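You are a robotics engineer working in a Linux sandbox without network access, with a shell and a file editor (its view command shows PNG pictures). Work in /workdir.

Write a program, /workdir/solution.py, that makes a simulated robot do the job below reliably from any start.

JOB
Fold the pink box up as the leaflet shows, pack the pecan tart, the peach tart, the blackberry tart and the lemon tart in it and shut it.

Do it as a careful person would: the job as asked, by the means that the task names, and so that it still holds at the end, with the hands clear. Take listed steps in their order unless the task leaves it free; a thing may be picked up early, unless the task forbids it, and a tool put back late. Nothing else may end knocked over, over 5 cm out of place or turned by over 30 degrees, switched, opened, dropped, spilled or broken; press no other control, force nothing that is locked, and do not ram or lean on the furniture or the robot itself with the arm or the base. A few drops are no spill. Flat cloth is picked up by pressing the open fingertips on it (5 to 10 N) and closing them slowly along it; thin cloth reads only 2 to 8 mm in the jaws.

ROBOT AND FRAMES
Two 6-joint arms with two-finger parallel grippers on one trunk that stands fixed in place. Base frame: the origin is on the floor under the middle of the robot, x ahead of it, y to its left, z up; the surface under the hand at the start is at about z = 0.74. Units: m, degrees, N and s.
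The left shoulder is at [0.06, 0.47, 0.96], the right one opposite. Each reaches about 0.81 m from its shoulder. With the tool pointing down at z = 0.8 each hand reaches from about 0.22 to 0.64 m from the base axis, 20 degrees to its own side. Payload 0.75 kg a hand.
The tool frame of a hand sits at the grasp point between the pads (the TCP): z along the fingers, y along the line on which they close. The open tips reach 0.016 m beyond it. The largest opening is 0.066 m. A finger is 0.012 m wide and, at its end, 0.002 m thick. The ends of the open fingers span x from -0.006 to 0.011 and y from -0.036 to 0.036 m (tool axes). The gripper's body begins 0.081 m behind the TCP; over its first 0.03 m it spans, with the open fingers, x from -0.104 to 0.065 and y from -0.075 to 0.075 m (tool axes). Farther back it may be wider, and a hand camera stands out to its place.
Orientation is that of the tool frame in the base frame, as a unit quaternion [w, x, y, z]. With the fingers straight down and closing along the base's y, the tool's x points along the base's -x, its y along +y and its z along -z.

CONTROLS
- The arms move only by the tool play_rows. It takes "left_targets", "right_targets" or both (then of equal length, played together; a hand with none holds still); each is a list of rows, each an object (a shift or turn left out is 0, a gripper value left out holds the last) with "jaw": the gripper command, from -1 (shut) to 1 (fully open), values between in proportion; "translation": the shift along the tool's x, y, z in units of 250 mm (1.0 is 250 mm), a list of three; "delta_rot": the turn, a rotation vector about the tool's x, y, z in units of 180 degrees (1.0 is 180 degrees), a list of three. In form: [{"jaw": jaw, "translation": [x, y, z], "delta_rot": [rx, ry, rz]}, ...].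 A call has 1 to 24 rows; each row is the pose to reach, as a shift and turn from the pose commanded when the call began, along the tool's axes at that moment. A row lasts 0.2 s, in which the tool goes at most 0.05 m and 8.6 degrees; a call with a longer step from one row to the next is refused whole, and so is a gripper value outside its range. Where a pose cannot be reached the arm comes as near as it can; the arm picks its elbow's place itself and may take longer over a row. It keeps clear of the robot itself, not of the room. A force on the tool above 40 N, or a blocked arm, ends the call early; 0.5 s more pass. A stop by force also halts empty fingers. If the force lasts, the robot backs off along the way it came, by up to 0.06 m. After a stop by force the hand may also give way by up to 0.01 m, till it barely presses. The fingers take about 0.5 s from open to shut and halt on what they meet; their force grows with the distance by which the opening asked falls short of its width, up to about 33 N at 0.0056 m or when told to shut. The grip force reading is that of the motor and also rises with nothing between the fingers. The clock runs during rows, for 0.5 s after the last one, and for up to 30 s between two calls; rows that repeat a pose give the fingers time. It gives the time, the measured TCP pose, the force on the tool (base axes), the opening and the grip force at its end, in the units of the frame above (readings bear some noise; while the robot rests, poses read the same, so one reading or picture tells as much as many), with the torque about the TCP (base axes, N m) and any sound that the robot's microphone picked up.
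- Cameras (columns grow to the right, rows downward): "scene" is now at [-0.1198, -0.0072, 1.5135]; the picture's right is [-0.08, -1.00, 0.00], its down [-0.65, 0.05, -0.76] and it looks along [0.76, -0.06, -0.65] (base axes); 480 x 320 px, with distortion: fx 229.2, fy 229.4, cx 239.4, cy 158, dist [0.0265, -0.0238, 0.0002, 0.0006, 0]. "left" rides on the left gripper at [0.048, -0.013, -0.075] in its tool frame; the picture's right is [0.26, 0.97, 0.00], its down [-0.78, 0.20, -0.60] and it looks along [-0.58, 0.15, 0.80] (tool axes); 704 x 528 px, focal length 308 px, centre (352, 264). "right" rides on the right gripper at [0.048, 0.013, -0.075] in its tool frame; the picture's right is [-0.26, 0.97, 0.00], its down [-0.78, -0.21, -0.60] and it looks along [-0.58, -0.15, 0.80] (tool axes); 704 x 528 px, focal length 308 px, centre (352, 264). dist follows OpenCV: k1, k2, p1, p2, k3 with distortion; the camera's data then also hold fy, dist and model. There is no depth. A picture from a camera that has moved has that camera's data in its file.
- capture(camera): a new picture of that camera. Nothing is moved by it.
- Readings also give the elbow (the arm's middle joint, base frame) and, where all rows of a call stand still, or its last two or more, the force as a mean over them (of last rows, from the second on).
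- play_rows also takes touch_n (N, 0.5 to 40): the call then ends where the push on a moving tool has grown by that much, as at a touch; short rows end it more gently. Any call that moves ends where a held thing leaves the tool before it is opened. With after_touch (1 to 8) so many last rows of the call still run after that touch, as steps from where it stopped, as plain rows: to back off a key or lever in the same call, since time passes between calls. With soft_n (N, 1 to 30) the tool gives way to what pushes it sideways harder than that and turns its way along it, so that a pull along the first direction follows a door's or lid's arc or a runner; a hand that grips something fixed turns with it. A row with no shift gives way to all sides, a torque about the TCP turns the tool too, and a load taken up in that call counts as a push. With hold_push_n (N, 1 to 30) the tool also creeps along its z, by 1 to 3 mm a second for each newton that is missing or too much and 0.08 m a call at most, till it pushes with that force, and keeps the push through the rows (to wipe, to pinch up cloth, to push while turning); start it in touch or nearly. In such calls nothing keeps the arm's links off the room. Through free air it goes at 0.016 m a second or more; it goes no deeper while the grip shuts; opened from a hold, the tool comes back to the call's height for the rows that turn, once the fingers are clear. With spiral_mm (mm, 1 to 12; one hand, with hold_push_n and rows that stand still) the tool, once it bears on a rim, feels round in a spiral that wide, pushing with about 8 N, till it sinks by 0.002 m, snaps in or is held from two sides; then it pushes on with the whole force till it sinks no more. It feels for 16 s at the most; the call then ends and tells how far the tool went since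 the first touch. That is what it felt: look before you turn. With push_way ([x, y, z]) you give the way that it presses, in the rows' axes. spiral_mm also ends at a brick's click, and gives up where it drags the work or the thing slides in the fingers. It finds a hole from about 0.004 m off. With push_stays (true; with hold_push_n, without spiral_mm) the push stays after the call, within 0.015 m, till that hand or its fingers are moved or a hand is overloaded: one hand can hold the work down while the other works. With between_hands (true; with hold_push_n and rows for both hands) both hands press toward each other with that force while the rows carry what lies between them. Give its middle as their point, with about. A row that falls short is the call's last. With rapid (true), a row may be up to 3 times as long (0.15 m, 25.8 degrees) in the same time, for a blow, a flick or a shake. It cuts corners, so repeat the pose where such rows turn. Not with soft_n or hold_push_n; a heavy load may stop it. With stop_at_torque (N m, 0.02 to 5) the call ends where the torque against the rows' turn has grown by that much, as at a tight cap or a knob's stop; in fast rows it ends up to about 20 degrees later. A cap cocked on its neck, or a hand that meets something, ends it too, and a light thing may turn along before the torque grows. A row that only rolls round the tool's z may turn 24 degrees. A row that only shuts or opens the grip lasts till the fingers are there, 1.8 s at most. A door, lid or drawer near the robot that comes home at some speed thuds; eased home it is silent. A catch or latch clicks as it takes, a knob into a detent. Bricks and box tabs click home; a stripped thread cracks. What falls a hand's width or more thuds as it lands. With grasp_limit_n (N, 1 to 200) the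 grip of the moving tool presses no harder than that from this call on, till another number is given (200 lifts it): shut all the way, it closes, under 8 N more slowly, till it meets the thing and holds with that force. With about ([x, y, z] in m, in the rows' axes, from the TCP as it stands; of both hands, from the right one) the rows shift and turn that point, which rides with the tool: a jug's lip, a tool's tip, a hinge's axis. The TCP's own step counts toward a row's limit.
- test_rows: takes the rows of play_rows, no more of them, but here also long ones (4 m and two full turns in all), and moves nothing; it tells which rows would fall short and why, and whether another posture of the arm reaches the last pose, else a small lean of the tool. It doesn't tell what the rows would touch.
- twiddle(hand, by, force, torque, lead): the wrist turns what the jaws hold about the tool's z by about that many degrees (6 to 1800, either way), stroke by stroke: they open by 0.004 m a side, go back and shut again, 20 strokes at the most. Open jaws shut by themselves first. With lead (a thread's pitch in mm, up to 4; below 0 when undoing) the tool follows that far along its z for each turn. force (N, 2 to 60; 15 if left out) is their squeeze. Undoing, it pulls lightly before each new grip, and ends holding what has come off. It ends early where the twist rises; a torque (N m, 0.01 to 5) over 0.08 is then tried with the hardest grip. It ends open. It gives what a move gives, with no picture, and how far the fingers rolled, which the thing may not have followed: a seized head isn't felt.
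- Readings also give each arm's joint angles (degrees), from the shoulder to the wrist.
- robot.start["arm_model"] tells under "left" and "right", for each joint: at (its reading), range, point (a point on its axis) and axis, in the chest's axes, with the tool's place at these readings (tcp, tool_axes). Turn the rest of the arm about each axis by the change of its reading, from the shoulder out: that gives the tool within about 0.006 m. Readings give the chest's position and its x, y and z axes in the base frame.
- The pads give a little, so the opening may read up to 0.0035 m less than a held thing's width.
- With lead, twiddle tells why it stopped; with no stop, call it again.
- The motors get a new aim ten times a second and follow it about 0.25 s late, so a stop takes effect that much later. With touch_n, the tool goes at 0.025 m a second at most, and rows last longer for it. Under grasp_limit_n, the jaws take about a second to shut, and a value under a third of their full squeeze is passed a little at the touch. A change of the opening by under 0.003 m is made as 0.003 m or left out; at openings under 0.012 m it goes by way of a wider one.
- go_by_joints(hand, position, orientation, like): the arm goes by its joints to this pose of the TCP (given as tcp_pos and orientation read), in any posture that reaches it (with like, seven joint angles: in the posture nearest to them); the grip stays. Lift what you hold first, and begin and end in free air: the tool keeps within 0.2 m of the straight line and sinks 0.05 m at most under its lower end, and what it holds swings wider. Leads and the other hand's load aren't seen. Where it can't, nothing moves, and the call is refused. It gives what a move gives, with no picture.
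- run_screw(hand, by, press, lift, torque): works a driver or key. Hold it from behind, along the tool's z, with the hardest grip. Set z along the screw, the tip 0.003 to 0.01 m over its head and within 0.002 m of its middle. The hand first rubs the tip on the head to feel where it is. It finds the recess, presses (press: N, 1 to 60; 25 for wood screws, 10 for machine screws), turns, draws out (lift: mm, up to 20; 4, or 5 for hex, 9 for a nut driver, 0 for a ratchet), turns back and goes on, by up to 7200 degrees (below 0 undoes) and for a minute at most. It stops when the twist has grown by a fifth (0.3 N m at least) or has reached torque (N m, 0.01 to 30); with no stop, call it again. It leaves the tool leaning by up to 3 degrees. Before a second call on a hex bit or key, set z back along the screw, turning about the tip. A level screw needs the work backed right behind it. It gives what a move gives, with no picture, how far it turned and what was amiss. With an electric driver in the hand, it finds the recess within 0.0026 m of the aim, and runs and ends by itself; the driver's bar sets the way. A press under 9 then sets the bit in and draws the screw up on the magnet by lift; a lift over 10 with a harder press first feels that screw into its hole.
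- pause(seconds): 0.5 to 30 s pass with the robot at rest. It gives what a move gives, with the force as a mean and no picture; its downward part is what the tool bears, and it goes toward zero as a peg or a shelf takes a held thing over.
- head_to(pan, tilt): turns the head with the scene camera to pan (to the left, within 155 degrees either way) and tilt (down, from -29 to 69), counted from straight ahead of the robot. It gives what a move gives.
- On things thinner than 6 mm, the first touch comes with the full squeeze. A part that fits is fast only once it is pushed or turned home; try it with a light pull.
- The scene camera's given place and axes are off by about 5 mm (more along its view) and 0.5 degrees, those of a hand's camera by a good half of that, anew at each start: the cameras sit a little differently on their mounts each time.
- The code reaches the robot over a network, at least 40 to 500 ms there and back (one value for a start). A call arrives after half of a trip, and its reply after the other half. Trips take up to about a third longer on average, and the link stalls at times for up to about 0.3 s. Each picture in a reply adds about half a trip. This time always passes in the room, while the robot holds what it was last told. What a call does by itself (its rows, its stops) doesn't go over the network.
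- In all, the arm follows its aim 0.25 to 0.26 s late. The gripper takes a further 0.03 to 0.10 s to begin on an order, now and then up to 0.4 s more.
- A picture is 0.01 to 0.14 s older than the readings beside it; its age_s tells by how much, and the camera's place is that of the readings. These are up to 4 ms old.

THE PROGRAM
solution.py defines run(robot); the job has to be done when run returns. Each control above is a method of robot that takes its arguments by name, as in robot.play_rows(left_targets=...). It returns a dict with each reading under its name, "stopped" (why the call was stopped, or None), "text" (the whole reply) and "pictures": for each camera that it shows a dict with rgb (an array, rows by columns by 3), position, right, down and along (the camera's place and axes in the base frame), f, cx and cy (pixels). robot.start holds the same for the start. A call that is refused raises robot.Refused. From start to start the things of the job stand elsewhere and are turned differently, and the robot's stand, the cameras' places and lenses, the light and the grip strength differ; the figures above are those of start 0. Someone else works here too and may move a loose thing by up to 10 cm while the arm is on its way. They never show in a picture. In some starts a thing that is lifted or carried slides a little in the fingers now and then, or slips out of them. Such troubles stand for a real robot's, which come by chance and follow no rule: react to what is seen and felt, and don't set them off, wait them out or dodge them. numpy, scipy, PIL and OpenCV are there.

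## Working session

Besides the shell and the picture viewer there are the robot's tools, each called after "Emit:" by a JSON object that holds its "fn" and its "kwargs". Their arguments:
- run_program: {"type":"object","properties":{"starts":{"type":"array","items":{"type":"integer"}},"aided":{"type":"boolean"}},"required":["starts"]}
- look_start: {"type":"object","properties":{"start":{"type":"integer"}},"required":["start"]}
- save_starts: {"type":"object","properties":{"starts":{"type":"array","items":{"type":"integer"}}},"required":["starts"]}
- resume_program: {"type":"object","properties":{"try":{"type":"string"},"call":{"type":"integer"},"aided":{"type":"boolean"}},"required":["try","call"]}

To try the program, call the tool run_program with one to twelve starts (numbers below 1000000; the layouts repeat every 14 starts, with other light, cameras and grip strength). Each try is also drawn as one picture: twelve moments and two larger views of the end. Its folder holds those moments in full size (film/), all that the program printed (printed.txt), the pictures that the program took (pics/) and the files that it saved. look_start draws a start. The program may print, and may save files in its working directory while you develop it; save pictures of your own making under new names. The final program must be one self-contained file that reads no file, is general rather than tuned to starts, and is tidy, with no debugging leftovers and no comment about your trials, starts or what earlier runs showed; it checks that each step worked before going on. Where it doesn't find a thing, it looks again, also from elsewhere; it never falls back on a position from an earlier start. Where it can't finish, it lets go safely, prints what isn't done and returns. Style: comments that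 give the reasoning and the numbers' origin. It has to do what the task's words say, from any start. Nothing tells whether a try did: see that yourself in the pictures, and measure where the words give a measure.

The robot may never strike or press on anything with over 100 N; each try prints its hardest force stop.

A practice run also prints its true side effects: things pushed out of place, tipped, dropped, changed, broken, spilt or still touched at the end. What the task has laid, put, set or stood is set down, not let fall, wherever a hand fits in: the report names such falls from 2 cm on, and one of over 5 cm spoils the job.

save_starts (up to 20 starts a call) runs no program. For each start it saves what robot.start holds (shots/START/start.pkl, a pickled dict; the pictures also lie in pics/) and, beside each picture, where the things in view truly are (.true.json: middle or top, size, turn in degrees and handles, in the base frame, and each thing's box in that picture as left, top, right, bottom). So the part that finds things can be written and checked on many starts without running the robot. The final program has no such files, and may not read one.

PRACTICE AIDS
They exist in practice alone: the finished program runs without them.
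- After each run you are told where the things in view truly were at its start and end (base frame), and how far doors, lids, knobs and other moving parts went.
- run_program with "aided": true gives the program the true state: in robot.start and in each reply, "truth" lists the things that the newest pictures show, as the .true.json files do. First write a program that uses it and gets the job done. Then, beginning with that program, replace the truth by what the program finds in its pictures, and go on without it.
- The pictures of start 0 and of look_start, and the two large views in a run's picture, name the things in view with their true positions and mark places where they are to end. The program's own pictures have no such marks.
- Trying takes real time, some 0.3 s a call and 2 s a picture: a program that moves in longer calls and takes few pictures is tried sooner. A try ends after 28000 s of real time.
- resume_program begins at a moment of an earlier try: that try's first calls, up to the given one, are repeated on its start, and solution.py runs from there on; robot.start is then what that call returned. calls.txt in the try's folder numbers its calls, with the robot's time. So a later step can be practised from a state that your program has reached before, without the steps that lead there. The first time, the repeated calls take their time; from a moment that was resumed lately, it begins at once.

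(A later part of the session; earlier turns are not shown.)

```bash
cd /workdir && cat p1_core.py
```

```text
import copy
from contextlib import suppress
from itertools import product

import cv2
import numpy as np
from scipy.ndimage import map_coordinates
from scipy.optimize import least_squares
from scipy.spatial.transform import Rotation

MM = 0.001
TABLE = 0.74
X, Y, Z = np.eye(3)


class Trouble(Exception):
    """A step did not come off; the caller looks again and retries or gives up."""


class Stopped(Trouble):
    """The robot ended a move early: too much force, or the held thing left the fingers."""


# ---------------------------------------------------------------- geometry

def vec(*values):
    return np.array(values, float)


def unit(v):
    return v / np.linalg.norm(v)


def sin(degrees):
    return np.sin(np.radians(degrees))


def cos(degrees):
    return np.cos(np.radians(degrees))


def rot(rotvec):
    return cv2.Rodrigues(np.array(rotvec, float))[0]


def turn(axis, degrees):
    return rot(axis * np.radians(degrees))


def rotvec(R):
    return Rotation.from_matrix(R).as_rotvec()


def wrap(degrees):
    return (degrees + 180) % 360 - 180


def hand_axes(fingers, closing):
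    """Tool orientation from the way the fingers point and the line on which they close."""
    z = unit(fingers)
    y = unit(closing - z * (closing @ z))
    return np.stack([np.cross(y, z), y, z], 1)


# ---------------------------------------------------------------- the arm

# Link lengths are those of robot.start["arm_model"].
UPPER_ARM = vec(0.06, 0, 0.3)
FOREARM = 0.3
WRIST_TO_TCP = 0.1997
JOINTS = [0, 1, 3, 4, 5, 6]                    # the third of the seven readings is a dummy
Q_LOW = np.radians([-175, -104, 2, -175, -105, -175])
Q_HIGH = np.radians([175, 70, 178, 175, 126, 175])
# The joints are springs with dry friction, measured by coming to postures from both sides:
# each stops short of its command by BAND (rad, more under load) and hangs by SAG per N m of
# the links' weight. STIFFNESS (N m/rad) turns a wanted push into an overshoot of the command.
BAND = np.radians([0.16, 0.2, 0.38, 0.16, 0.19, 0.15])
BAND_PER_LOAD = np.radians([0, 0.082, 0, 0, 0, 0])
SAG = np.radians([0, 0.145, 0.135, 0.5, 0.3, 0])
STIFFNESS = vec(66, 280, 280, 20, 60, 20)
OPENING = 0.066
TIP = vec(0.0034, 0, 0.0167)                   # midway between the fingertips, from the TCP
TIP_HALF = 0.005                               # half the width of a fingertip


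def hand_points(width):
    """Corner points of the hand, from the tip: fingers first, then rail, cameras and wrist."""
    half = width / 2
    fingers = [(x * (TIP_HALF + 0.3 * h), y * (half + t), -h)
               for h in (0, 0.02, 0.045, 0.07) for t in (0.07 * h, 0.002 + 0.36 * h)
               for x in (-1, 1) for y in (-1, 1)]
    blocks = [((-28, 22), 75, (-98, -132)), ((-107, -63), 22, (-112, -172)),
              ((42, 62), 24, (-87, -107)), ((-35, 35), 40, (-150, -240))]
    body = [(x * MM, s * y * MM, z * MM) for xs, y, zs in blocks for x in xs for s in (-1, 0, 1) for z in zs]
    return np.array(fingers), np.array(body)


HAND_BODY = hand_points(OPENING)[1]


def _about_y(a):
    return np.array([[np.cos(a), 0, np.sin(a)], [0, 1, 0], [-np.sin(a), 0, np.cos(a)]])


def _about_z(a):
    return np.array([[np.cos(a), -np.sin(a), 0], [np.sin(a), np.cos(a), 0], [0, 0, 1]])


class Arm:
    """Kinematics of one arm and what it was last told. Poses are those of the fingertips."""

    def __init__(self, name):
        self.name = name
        self.sign = -1.0 if name == "left" else 1.0
        self.shoulder = vec(0.06, -0.47 * self.sign, 0.96)
        self.zero = np.zeros(6)                # true joint angles less their readings
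        self.trim = np.zeros(6)                # what settling has added to the command
        self.way = np.zeros(6)                 # -1 or 1: the way each joint last went
        self.q = None                          # true joint angles aimed at
        self.sent = None                       # TCP pose last commanded
        self.width = OPENING
        self.push = np.zeros(3)

    def chain(self, q):
        """Tip position, orientation, and each joint's axis and a point on it."""
        waist = _about_z(self.sign * q[0])
        upper = waist @ _about_y(q[1])
        fore = upper @ _about_y(q[2])
        rolled = fore @ _about_z(self.sign * q[3])
        R = rolled @ _about_y(q[4]) @ _about_z(self.sign * q[5])
        elbow = self.shoulder + upper @ UPPER_ARM
        wrist = elbow + fore[:, 2] * FOREARM
        axes = [self.sign * Z, waist[:, 1], waist[:, 1], self.sign * fore[:, 2], rolled[:, 1],
                self.sign * R[:, 2]]
        points = [self.shoulder, self.shoulder, elbow, wrist, wrist, wrist]
        return wrist + R @ (TIP + WRIST_TO_TCP * Z), R, np.array(axes), np.array(points)

    def fk(self, q):
        return self.chain(q)[:2]

    def place_wrist(self, wrist):
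        """The first three joint angles, elbow up; None when out of reach."""
        w = wrist - self.shoulder
        upper = np.linalg.norm(UPPER_ARM)
        c = (w @ w - upper ** 2 - FOREARM ** 2) / (2 * upper * FOREARM)
        if c > 0.9999:
            return None
        bend, crook = np.arccos(c), np.arctan2(UPPER_ARM[0], UPPER_ARM[2])
        pitch = (np.arctan2(np.hypot(w[0], w[1]), w[2]) - crook
                 - np.arctan2(FOREARM * np.sin(bend), upper + FOREARM * np.cos(bend)))
        return vec(self.sign * np.arctan2(w[1], w[0]), pitch, bend + crook)

    def ik(self, p, R):
        """Joint angles with the wrist bent downward; None when out of reach."""
        q = self.place_wrist(p - R @ (TIP + WRIST_TO_TCP * Z))
        if q is None:
            return None
        M = (_about_z(self.sign * q[0]) @ _about_y(q[1] + q[2])).T @ R
        return np.r_[q, self.sign * np.arctan2(M[1, 2], M[0, 2]), np.arccos(np.clip(M[2, 2], -1, 1)),
                     self.sign * np.arctan2(M[2, 1], -M[2, 0])]

    def pose(self):
        return self.fk(self.q)

    def command(self, q, push):
        """The TCP pose to ask for so that the arm comes to rest at q, pushing with push."""
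        self.way = np.clip(self.way + (q - self.q) / np.radians(0.1), -1, 1)
        self.q, self.push = q, push
        p, R, axes, points = self.chain(q)
        links = ((0.8, points[1:3].mean(0), 2), (0.75, points[2:4].mean(0), 3), (0.9, points[3] + 0.09 * R[:, 2], 6))
        load = sum(-9.81 * mass * np.cross(axes, centre - points)[:, 2] * (np.arange(6) < joints)
                   for mass, centre, joints in links)
        lead = (self.way * (BAND + BAND_PER_LOAD * abs(load)) - SAG * load + self.trim
                + np.cross(axes, p - points) @ push / STIFFNESS)
        p, R = self.fk(q - self.zero + lead)
        return p - R @ TIP, R

    def outline(self, q):
        """Points that stand for the hand and the forearm in checks of clearance."""
        p, R, _, points = self.chain(q)
        return np.vstack([p + HAND_BODY @ R.T, p, p - 0.05 * R[:, 2], np.linspace(points[2], points[3], 5)])


class Way:
    """A waypoint: tip position, orientation, jaw opening and push; None keeps the last value."""

    def __init__(self, p=None, R=None, width=None, push=None):
        self.p, self.R, self.width, self.push = p, R, width, push


class Rig:
    """Moves the arms. All poses are true ones in the base frame."""

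    def __init__(self, robot):
        self.robot = robot
        self.reply = robot.start
        self.left, self.right = self.arms = Arm("left"), Arm("right")
        self.far_limit = lambda points: 0.66 - points[:, 0]
        for arm in self.arms:
            self.resync(arm)

    def read_tcp(self, arm):
        w, x, y, z = self.reply[arm.name + "_orientation"]
        return np.array(self.reply[arm.name + "_tcp_pos"]), Rotation.from_quat([x, y, z, w]).as_matrix()

    def read_joints(self, arm):
        """From the pose, which is given more finely than the joint angles are."""
        p, R = self.read_tcp(arm)
        q = arm.ik(p + R @ TIP, R)
        return np.radians(self.reply[arm.name + "_joint angles"])[JOINTS] if q is None else q

    def where(self, arm):
        return arm.fk(self.read_joints(arm) + arm.zero)

    def gap(self, arm):
        return self.reply[arm.name + "_width"]

    def resync(self, arm):
        """After a stop the robot takes the measured pose as the commanded one."""
        arm.q = self.read_joints(arm) + arm.zero
        arm.sent = self.read_tcp(arm)
        arm.push = np.zeros(3)

    def anchor(self, arm):
        """Rows are relative, so fix the commanded pose by an absolute move where the arm stands."""
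        p, R = arm.command(arm.q, np.zeros(3))
        x, y, z, w = Rotation.from_matrix(R).as_quat()
        like = np.insert(np.degrees(arm.q - arm.zero), 2, 0)
        self.reply = self.robot.go_by_joints(hand=arm.name, position=list(p), orientation=[w, x, y, z],
                                             like=list(like))
        arm.sent = p, R

    # -- planning

    def margin(self, arm, poses, other=None):
        """The least room that the poses leave, in degrees at the joints and in mm round the hand."""
        worst, last = np.inf, None
        for p, R in poses:
            q = arm.ik(p, R)
            if q is None or (last is not None and abs(q - last)[[3, 5]].max() > 2.5):
                return -np.inf
            last = q
            read = q - arm.zero
            points = arm.outline(q)
            # The robot's own plate ends at x = 0.18 and its top is at z = 0.83.
            plate = np.maximum(points[:, 0] - 0.19, points[:, 2] - 0.86)
            room = min(plate.min(), self.far_limit(points).min(), points[:len(HAND_BODY), 2].min() - TABLE)
            if other is not None:
                room = min(room, np.linalg.norm(points[:, None] - other[None], axis=2).min() - 0.05)
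            # A shoulder degree is worth about three of the others; a wrist under 15 degrees is near singular.
            worst = min(worst, room / MM, np.degrees(min((read - Q_LOW).min(), 3 * (Q_HIGH - read)[1],
                                                         (Q_HIGH - read).min(), read[4] - 0.2, read[2] - 0.45)))
        return worst

    def choose(self, options, other=None, enough=12):
        """Of (cost, arm, poses, result) options the cheapest with room enough, else the roomiest."""
        best, best_score = None, -np.inf
        for cost, arm, poses, result in sorted(options, key=lambda option: option[0]):
            if enough - cost <= best_score:
                break
            room = self.margin(arm, poses, other)
            if room > 0 and min(room, enough) - cost > best_score:
                best, best_score = result, min(room, enough) - cost
        if best is None:
            raise Trouble("no way to reach the work")
        return best

    # -- moving

    def steps(self, arm, ways, step, turn_step):
        """The waypoints cut into rows of (joint angles, opening, push)."""
        p0, R0 = arm.pose()
        width0, push0, rows = arm.width, arm.push, []
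        for way in ways:
            p, R, width, push = (old if new is None else new for old, new in
                                 zip((p0, R0, width0, push0), (way.p, way.R, way.width, way.push)))
            spin = rotvec(R0.T @ R)
            count = 1 + int(max(np.linalg.norm(p - p0) / step, np.degrees(np.linalg.norm(spin)) / turn_step,
                                np.linalg.norm(push - push0) / 6) - 1e-6)
            for f in np.arange(1, count + 1) / count:
                q = arm.ik(p0 + f * (p - p0), R0 @ rot(f * spin))
                if q is None:
                    raise Trouble("a move leads out of reach")
                rows.append((q, width0 + f * (width - width0) if width * width0 else width,
                             push0 + f * (push - push0)))
            p0, R0, width0, push0 = p, R, width, push
        return rows

    @staticmethod
    def split(tracks):
        """Cuts rows that would step farther than a row may (0.05 m, 8.6 degrees)."""
        last = {arm: arm.sent for arm in tracks}
        result = {arm: [] for arm in tracks}
        for row in zip(*tracks.values()):
            moves = [(arm, p - last[arm][0], rotvec(last[arm][1].T @ R), width)
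                     for arm, (p, R, width) in zip(tracks, row)]
            count = 1 + int(max(max(np.linalg.norm(shift) / 0.047, np.linalg.norm(spin) / 0.143)
                                for _, shift, spin, _ in moves))
            for arm, shift, spin, width in moves:
                p0, R0 = last[arm]
                result[arm] += [(p0 + f * shift, R0 @ rot(f * spin), width)
                                for f in np.arange(1, count + 1) / count]
                last[arm] = result[arm][-1][:2]
        return result

    def play(self, plans, **options):
        """Plays rows of (joint angles, opening, push) for one arm or both."""
        count = max(len(rows) for rows in plans.values())
        tracks = {}
        for arm, rows in plans.items():
            tracks[arm] = [(*arm.command(q, push), width)
                           for q, width, push in rows + rows[-1:] * (count - len(rows))]
            arm.width = rows[-1][1]
        tracks = self.split(tracks)
        for first in range(0, max(len(track) for track in tracks.values()), 24):
            targets = {}
            for arm, track in tracks.items():
                p0, R0 = arm.sent
                part = track[first:first + 24]
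                targets[arm.name + "_targets"] = [
                    {"translation": list(R0.T @ (p - p0) / 0.25), "delta_rot": list(rotvec(R0.T @ R) / np.pi),
                     "jaw": float(2 * width / OPENING - 1)} for p, R, width in part]
                arm.sent = part[-1][:2]
            self.reply = self.robot.play_rows(**targets, **options)
            if self.reply["stopped"]:
                for arm in plans:
                    self.resync(arm)
                raise Stopped("the arm was stopped: %s" % self.reply["stopped"])

    def move(self, arm, *ways, step=0.02, turn_step=5, **options):
        self.play({arm: self.steps(arm, ways, step, turn_step)}, **options)

    def travel(self, arm, p, R, width=None, height=0.075):
        """To a pose in free air, with the wrist on a line and no part of the hand under height."""
        goal = arm.ik(p, R)
        if goal is None:
            raise Trouble("a pose is out of reach")
        ends = [arm.chain(q)[3][3] for q in (arm.q, goal)]
        lowest = [arm.outline(q)[:, 2].min() for q in (arm.q, goal)]
        path = []
        for f in np.linspace(0, 1, 121):
            wrist = ends[0] + f * (ends[1] - ends[0])
            hand = arm.q[3:] + f * (goal[3:] - arm.q[3:])
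            q = np.r_[arm.place_wrist(wrist), hand]
            floor = min(TABLE + height, lowest[0] + f, lowest[1] + 1 - f)
            raised = arm.place_wrist(wrist + max(0, floor - arm.outline(q)[:, 2].min()) * Z)
            path.append(q if raised is None else np.r_[raised, hand])
        poses = [arm.fk(q) for q in path]
        length = np.r_[0, np.cumsum([max(np.linalg.norm(b[0] - a[0]) / 0.03,
                                         np.linalg.norm(rotvec(a[1].T @ b[1])) / 0.095, 1e-6)
                                     for a, b in zip(poses, poses[1:])])]
        marks = np.linspace(0, length[-1], int(length[-1]) + 2)[1:]
        path = np.array(path)
        width = arm.width if width is None else width
        arm.trim = np.zeros(6)
        self.play({arm: [(vec(*(np.interp(m, length, column) for column in path.T)), width, np.zeros(3))
                         for m in marks]})

    def settle(self, arm, tolerance=0.0015):
        """Works off what friction has left of the last move."""
        for _ in range(2):
            if np.linalg.norm(self.where(arm)[0] - arm.pose()[0]) < tolerance:
                return
            miss = np.clip(arm.q - arm.zero - self.read_joints(arm), -0.01, 0.01)
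            off = abs(miss) > np.radians(0.08)
            arm.trim = arm.trim + 0.7 * miss * off
            arm.way = np.where(off, np.sign(miss), arm.way)
            self.move(arm, Way(), Way())

    def park(self, arm):
        """High over its own side of the table, out of the other arm's and the scene camera's way."""
        p = vec(0.33, -0.44 * arm.sign, 0.98)
        if np.linalg.norm(arm.pose()[0] - p) > 0.01:
            self.travel(arm, p, hand_axes(-Z, Y), OPENING, height=0.12)
```

```bash
cd /workdir && cat p3_box.py p6_steps.py
```

```text
# ---------------------------------------------------------------- the box

CARD = 0.003
WALL = 0.0512                                  # from a wall's crease to its top edge
# The blank, in mm, as measured from above. The origin is the middle of the floor and y runs
# toward the lid. Each panel: parent, and its outline, which starts with the crease and runs
# counterclockwise. A name that ends in "+" has a mirror image at negative x.
_BLANK = {
    "floor": (None, [(-76.7, -81.5), (76.7, -81.5), (76.7, 81.5), (-76.7, 81.5)]),
    "side+": ("floor", [(76.5, 78.5), (76.5, -78.5), (127.7, -78.5), (127.7, 78.5)]),
    "front ear+": ("side+", [(125.8, -78.5), (79.7, -78.5), (79.7, -138), (115.5, -138), (125.8, -118)]),
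    "back ear+": ("side+", [(79.5, 78.5), (125.8, 78.5), (125.8, 116.5), (115.5, 136.8), (79.5, 136.8)]),
    "front wall": ("floor", [(78, -81.5), (-78, -81.5), (-78, -132.7), (78, -132.7)]),
    "wall top": ("front wall", [(74, -132.7), (-74, -132.7), (-74, -139.3), (74, -139.3)]),
    "inner wall": ("wall top", [(72.7, -139.3), (-72.7, -139.3), (-72.7, -188.2), (-59.5, -188.2),
                                (-59, -191.2), (-26.5, -191.2), (-26, -188.2), (26, -188.2),
                                (26.5, -191.2), (59, -191.2), (59.5, -188.2), (72.7, -188.2)]),
    "back wall": ("floor", [(-76.6, 81.5), (76.6, 81.5), (76.6, 133), (-76.6, 133)]),
    "lid": ("back wall", [(-72.3, 133), (72.3, 133), (72.3, 285.5), (-72.3, 285.5)]),
    "wing+": ("lid", [(71.5, 278.8), (71.5, 138), (80, 140.5), (88, 145), (97.2, 155), (107.3, 170),
                      (115, 185.5), (115, 263)]),
    "flap": ("lid", [(-68, 285.5), (68, 285.5), (55.3, 328.3), (-55.3, 328.3)]),
}
PANELS = {}
for _name, (_parent, _outline) in _BLANK.items():
    _outline = np.array(_outline) * MM
    PANELS[_name] = _parent, _outline
    if _name.endswith("+"):
        PANELS[_name.replace("+", "-")] = (_parent.replace("+", "-"),
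                                           np.roll(_outline[::-1], 2, axis=0) * [-1, 1])
CREASES = [name for name in PANELS if name != "floor"]


class Box:
    """Where the box stands and how far each crease is folded, in degrees."""

    def __init__(self, x, y, yaw):
        self.x, self.y, self.yaw = x, y, yaw
        self.angle = dict.fromkeys(CREASES, 0.0)

    def copy(self, **changes):
        twin = Box(self.x, self.y, self.yaw)
        twin.angle = dict(self.angle)
        twin.__dict__.update(changes)
        return twin

    def folded(self, angles):
        return self.copy(angle={**self.angle, **angles})

    @property
    def axes(self):
        return turn(Z, self.yaw)

    def point(self, x, y, z):
        """A point given from the middle of the floor, with z from the table."""
        return vec(self.x, self.y, TABLE) + self.axes @ vec(x, y, z)

    def frames(self):
        """For each panel (R, t), which take the flat blank's mid-plane to the base frame."""
        frames = {"floor": (self.axes, self.point(0, 0, CARD / 2))}
        for name in CREASES:
            parent, outline = PANELS[name]
            R, t = frames[parent]
            a, b = np.c_[outline[:2], [0, 0]]
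            fold = turn(unit(b - a), self.angle[name])
            frames[name] = R @ fold, t + R @ (a - fold @ a)
        return frames

    def crease(self, name):
        """The crease's middle, and the ways outward, along it and inward-up, with the flap unfolded."""
        parent, outline = PANELS[name]
        R, t = self.frames()[parent]
        a, b = np.c_[outline[:2], [0, 0]]
        along = unit(b - a)
        return t + R @ (a + b) / 2, R @ np.cross(Z, along), R @ along, R[:, 2]

    def edge(self, name):
        """How far out from its crease, and how high over it, a flap ends."""
        angle, end = 0, np.zeros(2)
        for panel in (name, "inner wall") if name == "wall top" else (name,):
            angle += self.angle[panel]
            end += reach_of(panel) * vec(cos(angle), sin(angle))
        return end

    def middle(self, name):
        R, t = self.frames()[name]
        return t + R @ np.r_[PANELS[name][1].mean(0), 0]


def reach_of(name):
    """How far a flap stands out from its crease, not counting tabs."""
    outline = PANELS[name][1]
    along = unit(outline[1] - outline[0])
    return ((outline - outline[0]) @ [-along[1], along[0]]).max() - 0.003 * (name == "inner wall")


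# ---------------------------------------------------------------- folding

# At this tilt the outer fingertip grazes the table when the inner one is on the 3 mm card.
LEVEL = -2.4
RAKE_TILT = 45                                 # at 53 degrees the gripper's rail would touch the table


def set_angle(most):
    """Where a crease comes to rest after being bent to most degrees."""
    return max(0.6 * (most - 10), 0)


def bend_for(rest):
    return rest / 0.6 + 10


def leaning(way, lean, roll):
    """A hand whose body leans by lean degrees toward way; at roll 0 its fingers close along way."""
    return hand_axes(-sin(lean) * way - cos(lean) * Z, way) @ turn(Z, roll)


def against(point, normal, R, depth=0.0):
    """Where the tip is when the last depth of the shut fingers touches the plane through point."""
    corners = np.array([(x * (TIP_HALF + 0.3 * h), y * (0.002 + 0.36 * h), -h)
                        for h in (0, depth) for x in (-1, 1) for y in (-1, 1)])
    return point - normal * (corners @ R.T @ normal).min()


def backed(pose, distance):
    return pose[0] - distance * pose[1][:, 2], pose[1]


class Job:
    def __init__(self, robot):
        self.rig = Rig(robot)
        self.eyes = Eyes(self.rig)
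        self.left, self.right = self.rig.arms

    @property
    def box(self):
        return self.eyes.box

    def expect(self, angles):
        self.eyes.box = self.box.folded(angles)

    def other(self, arm):
        return self.right if arm is self.left else self.left

    def plan(self, arms, path, leans=range(-30, 31, 5)):
        """Picks arm, camera side and lean about the closing line for the poses path(twist)."""
        options = []
        for rank, arm in enumerate(arms):
            for flip in (0, 180):
                for lean in leans:
                    twist = turn(Z, flip) @ turn(Y, lean)
                    poses = path(twist)
                    q = arm.ik(*poses[0])
                    if q is not None:
                        cost = 0.2 * abs(lean) + 3 * rank + 0.3 * abs(q[5] - arm.q[5])
                        options.append((cost, arm, poses, (arm, twist)))
        return self.rig.choose(options)

    def pin(self, name, offset):
        """Where the inner fingertip stands so that the outer one clears the flap's edge by 4.5 mm."""
        middle, out, along, _ = self.box.crease(name)
        inset = min(OPENING - 0.0045 - self.box.edge(name)[0], 0.04)
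        return middle + offset * along + CARD / 2 * Z - inset * out, out, inset

    @staticmethod
    def rocked(pin, out, twist, tilt, span, lift=0.0):
        """The pose with the inner fingertip on pin, and the outer one raised by rocking over it."""
        R = hand_axes(sin(tilt) * out - cos(tilt) * Z, out) @ twist
        corner = TIP_HALF * abs(R[2, 0])       # a hand that leans stands on a corner of its tip
        return pin + span / 2 * (cos(tilt) * out + sin(tilt) * Z) + (lift + corner) * Z, R

    def straddle(self, arms, name, offset):
        """Brings the open hand over a flap and measures the flap from there."""
        for _ in range(4):
            pin, out, _ = self.pin(name, offset)
            envelope = ((-3, OPENING, 0.07), (-3, OPENING), (20, 0.055), (42, 0.05), (45, 0.02))
            arm, twist = self.plan(arms, lambda t: [self.rocked(pin, out, t, *step) for step in envelope])
            self.rig.park(self.other(arm))
            self.rig.travel(arm, *self.rocked(pin, out, twist, -3, OPENING, 0.075), OPENING)
            creases = carried_by(name) if name == "wall top" else [name]
            if not self.eyes.glance(arm, creases):
                self.eyes.look(arm, creases)
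            elif np.linalg.norm(self.pin(name, offset)[0] - pin) < 0.025:
                return arm, twist
        raise Trouble("the %s keeps moving away" % name)

    def touch_down(self, arm, pin, out, twist, tilt, press, **options):
        rig = self.rig
        rig.move(arm, *[Way(*self.rocked(pin, out, twist, tilt, OPENING, lift)) for lift in (0.06, 0.006)],
                 **options)
        rig.settle(arm)
        rig.move(arm, Way(*self.rocked(pin, out, twist, tilt, OPENING)), Way(), Way(push=-press * Z), step=0.003)

    def pinch(self, arm, twist, name, offset):
        """Raises a flap that lies flat, or nearly so.

        The inner fingertip presses the card down beside the crease, and the outer pad squeezes the
        flap's edge and takes it up by friction as the hand rocks over the inner tip.
        """
        rig = self.rig
        pin, out, inset = self.pin(name, offset)
        length, rise = np.linalg.norm(self.box.edge(name)), self.box.edge(name)[1]
        # The edge stays at one spot of the pad, which ties the jaws' span and the tilt to the fold.
        track = []
        for fold in np.arange(np.degrees(np.arcsin(rise / length)), 100, 3.0):
            edge = vec(inset + length * cos(fold), length * sin(fold))
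            span = np.sqrt(max(edge @ edge - rise ** 2, 1e-6))
            tilt = np.degrees(np.arctan2(edge[1], edge[0]) - np.arctan2(rise, span))
            if tilt > 42:
                break
            track.append((tilt, span, fold))
        self.touch_down(arm, pin, out, twist, LEVEL, 18, grasp_limit_n=10)
        reached = 0
        with suppress(Stopped):
            # Rock slowly at first: the outer tip can slide up to the edge only once the table
            # bears little of it, and must be there before it has risen by the card's thickness.
            rig.move(arm, *[Way(*self.rocked(pin, out, twist, tilt, track[0][1]), 0)
                            for tilt in np.r_[[LEVEL] * 5, np.linspace(LEVEL, 0, 12)]])
            # Closing drags the box a little; rock about the tip where it now is.
            pin = pin + out * (out @ (rig.where(arm)[0] - arm.pose()[0]) + 0.0015)
            self.note("pinch", arm)
            for part in np.array_split(np.array(track[1:]), 4):
                # The press helps to shut the tilted jaws, so the motor has to add less.
                rig.move(arm, *[Way(*self.rocked(pin, out, twist, tilt, span)) for tilt, span, _ in part],
                         grasp_limit_n=float(max(4, 11 - 11 * sin(part[-1][0]))))
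                self.note("t%d f%d w%d" % (part[-1][0], part[-1][2], part[-1][1] * 1000), arm)
                if rig.gap(arm) < part[-1][1] - 0.012:         # the edge has slid on the pad
                    break
                reached = part[-1][2]
            # A crease takes its set slowly. The jaws stay as they are meanwhile.
            rig.move(arm, *[Way(width=max(rig.gap(arm) - 0.001, 0.001))] * (8 if reached > 30 else 1), Way(push=0 * Z))
        p, R = rig.where(arm)
        closing = R[:, 1] * np.sign(R[:, 1] @ out)
        # The outer tip goes beyond the flap's edge, so that the flap springs back without moving the box.
        clear = p + (OPENING - rig.gap(arm)) / 2 * closing + 0.004 * Z + (inset - 0.005) * out
        rig.move(arm, Way(clear, R, OPENING), Way(), Way(), Way(clear - 0.07 * R[:, 2]), grasp_limit_n=200)
        self.expect({name: max(self.box.angle[name], set_angle(reached))})

    def rake(self, arm, twist, name, offset, most):
        """Bends a raised flap over to most degrees, or as far toward that as the jaws' span allows.

        The inner fingertip pins the card, and the outer one goes over the crease on an arc: high
        enough for a good lever, and well below the flap's edge.
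        """
        rig = self.rig
        pin, out, inset = self.pin(name, offset)
        length = reach_of(name)
        ways = []
        for fold in np.r_[np.arange(30, most, 8.0), most] - 3:     # the card's thickness adds 3 degrees
            radius = min(length - 0.014, np.sqrt(OPENING ** 2 - (inset * sin(fold)) ** 2) - inset * cos(fold),
                         inset * sin(RAKE_TILT) / max(sin(fold - RAKE_TILT), 0.1))
            tip = vec(inset + radius * cos(fold), radius * sin(fold))
            tilt, span = np.degrees(np.arctan2(tip[1], tip[0])), min(np.linalg.norm(tip), OPENING)
            # The flap's edge must stay 2 mm short of the inner pad.
            if inset * cos(tilt) + length * cos(fold + 3 - tilt) < 0.002:
                break
            ways.append(Way(*self.rocked(pin, out, twist, tilt, span), span))
            reached = fold + 3
        self.touch_down(arm, pin, out, twist, 0, 12)
        rig.move(arm, *ways, *[Way()] * 10, step=0.005)
        self.note("most %d inset %d" % (reached, inset * 1000), arm)
        rig.move(arm, *ways[::-1], Way(*self.rocked(pin, out, twist, 0, OPENING), OPENING), Way(push=0 * Z),
                 Way(*self.rocked(pin, out, twist, 0, OPENING, 0.07)), step=0.01)
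        self.expect({name: max(self.box.angle[name], set_angle(reached))})

    def stand_up(self, arms, name, goal, offsets):
        """Creases a flap that lies on the table until it stays within 5 degrees of goal."""
        extra = 0
        for attempt in range(10):
            offset = offsets[attempt % len(offsets)]
            arm, twist = self.straddle(arms, name, offset)
            before = self.box.angle[name]
            if before < 42:
                self.pinch(arm, twist, name, offset)
                continue
            self.rake(arm, twist, name, offset, min(bend_for(goal) + extra, 168))
            self.eyes.look(arm, [name])
            if self.box.angle[name] > goal - 5:
                return
            if before > 65:
                extra += (goal - self.box.angle[name]) / 0.6
        raise Trouble("the %s doesn't stay up" % name)

    # -- moving the box

    def drag(self, arm, x, y):
        """Slides the flat blank under two fingertips, which grip it better than the table does."""
        rig = self.rig
        start = self.box.point(0, 0.05, CARD)
        shift = vec(x - self.box.x, y - self.box.y, 0)
        across = np.cross(Z, unit(start - arm.shoulder))

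        def path(twist):
            R = hand_axes(-Z, across) @ twist
            return [(against(start + step, Z, R), R) for step in (0.06 * Z, 0 * Z, shift, shift + 0.06 * Z)]

        above, first, last, clear = path(self.plan([arm], path)[1])
        rig.park(self.other(arm))
        rig.travel(arm, *above, OPENING)
        rig.move(arm, Way(first[0] + 0.005 * Z), Way(*first), Way(push=-7 * Z), Way(), Way(*last), Way(), Way(),
                 Way(push=0 * Z), Way(*clear), step=0.012)
        self.eyes.box = self.box.copy(x=x, y=y)
        self.eyes.look(arm)

    def carry(self, x, y, yaw):
        """Takes the box by a side wall and slides it to a new place; yaw may differ by any amount."""
        rig, box = self.rig, self.box
        stages = [box.copy(x=box.x + f * (x - box.x), y=box.y + f * (y - box.y), yaw=box.yaw + f * (yaw - box.yaw))
                  for f in np.linspace(0, 1, 2 + int(abs(yaw - box.yaw) / 10))]
        options = []
        for name in ("side-", "side+"):
            if box.angle[name] < 50:
                continue
            frames = [stage.frames()[name] for stage in stages]
            side = X if name == "side+" else -X
            for arm, flip, lean, offset in product(rig.arms, (0, 180), range(-30, 31, 10), (-0.04, 0, 0.04)):
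                hold = hand_axes(-side, Z) @ turn(Z, flip) @ turn(Y, lean)
                poses = [(t + R @ (0.108 * side + offset * Y), R @ hold) for R, t in frames]
                poses = [backed(poses[0], 0.06), *poses, backed(poses[-1], 0.06)]
                options.append((0.2 * abs(lean) + 50 * abs(offset), arm, poses, (arm, poses)))
        arm, poses = rig.choose(options)
        rig.park(self.other(arm))
        rig.travel(arm, *poses[0], 0.035)
        rig.move(arm, Way(*poses[1]), Way(), Way(width=0), *[Way()] * 6, grasp_limit_n=10)
        self.note("grip", arm)
        if rig.gap(arm) > 0.006:
            rig.move(arm, Way(width=0.035), Way(), Way(*poses[0]), grasp_limit_n=200)
            raise Trouble("the side wall was not between the fingers")
        rig.move(arm, *[Way(*pose) for pose in poses[2:-1]], Way(), step=0.012, turn_step=4)
        self.note("carried", arm)
        rig.move(arm, Way(width=0.035), Way(), Way(), Way(*poses[-1]), grasp_limit_n=200)
        self.eyes.box = stages[-1].copy(yaw=wrap(yaw))
        self.eyes.look(arm, ["side-", "side+"])

    # -- folding with one hand while the other holds the box

    def hold(self, arm, spot, away, leans=(30, 35, 25, 40)):
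        """Presses the box down with shut fingers; the hand leans away from the work."""
        rig = self.rig
        point, options = self.box.point(*spot), []
        for (rank, lean), heading, roll in product(enumerate(leans), (0, -20, 20), range(0, 360, 90)):
            R = leaning(turn(Z, heading) @ self.box.axes @ away, lean, roll)
            poses = [(against(point, Z, R) + lift * Z, R) for lift in (0.075, 0.005, 0)]
            # The dummy camera, on the tool's -x side, stands out the most: keep it off the work.
            options.append((rank + 0.1 * abs(heading) + 6 * (R[:, 0] @ self.box.axes @ away), arm, poses, poses))
        above, near, down = rig.choose(options)
        rig.park(self.other(arm))
        rig.travel(arm, *above, 0)
        rig.move(arm, Way(*near), Way(), Way(*down), Way(push=-7 * Z))

    def let_go(self, arm):
        self.rig.move(arm, Way(push=0 * Z), Way(arm.pose()[0] + 0.075 * Z))
        self.rig.park(arm)

    def sweep_ear(self, arm, name, most):
        """Pushes an ear round to most degrees with shut fingers, and lets it come back."""
        rig, other = self.rig, self.other(arm)
        start = self.box.angle[name]
        frames = [self.box.folded({name: angle}).frames()[name]
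                  for angle in np.r_[np.arange(start - 18, most, 9.0), most]]
        # On the ear's outer face, 36 mm from its crease and 16 mm under its top edge.
        spot = vec(0.110 if "+" in name else -0.110, 0.1145 if "back" in name else -0.1145, -CARD / 2)
        inward = unit((arm.shoulder - self.box.middle(name)) * vec(1, 1, 0))
        options = []
        for lean, heading, roll in product(range(0, 36, 5), (0, -30, 30), range(0, 360, 45)):
            R = leaning(turn(Z, heading) @ inward, lean, roll)
            arc = [(against(t + F @ spot, -F[:, 2], R, 0.016), R) for F, t in frames]
            poses = [(arc[0][0] + 0.05 * Z, R), *arc]
            options.append((0.3 * lean + 0.02 * abs(heading), arm, poses[::3] + poses[-1:], poses))
        poses = rig.choose(options, other.outline(other.q))
        rig.travel(arm, *poses[0], 0)
        rig.move(arm, *[Way(*pose) for pose in poses[1:]], *[Way()] * 10)
        self.note("ear %d" % most, arm)
        back = poses[:-9:-1]
        rig.move(arm, *[Way(*pose) for pose in back], Way(back[-1][0] + 0.05 * Z))
        self.expect({name: max(start, set_angle(most))})

    def turn_in_ear(self, arm, name, goal):
        extra = 0
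        for _ in range(4):
            self.sweep_ear(arm, name, min(bend_for(goal) + extra, 165))
            self.eyes.look(arm, [name])
            if self.box.angle[name] > goal - 8:
                return
            extra += min((goal - self.box.angle[name]) / 0.6, 15)
        raise Trouble("the %s doesn't stay in" % name)

    def note(self, *words):
        pass
```

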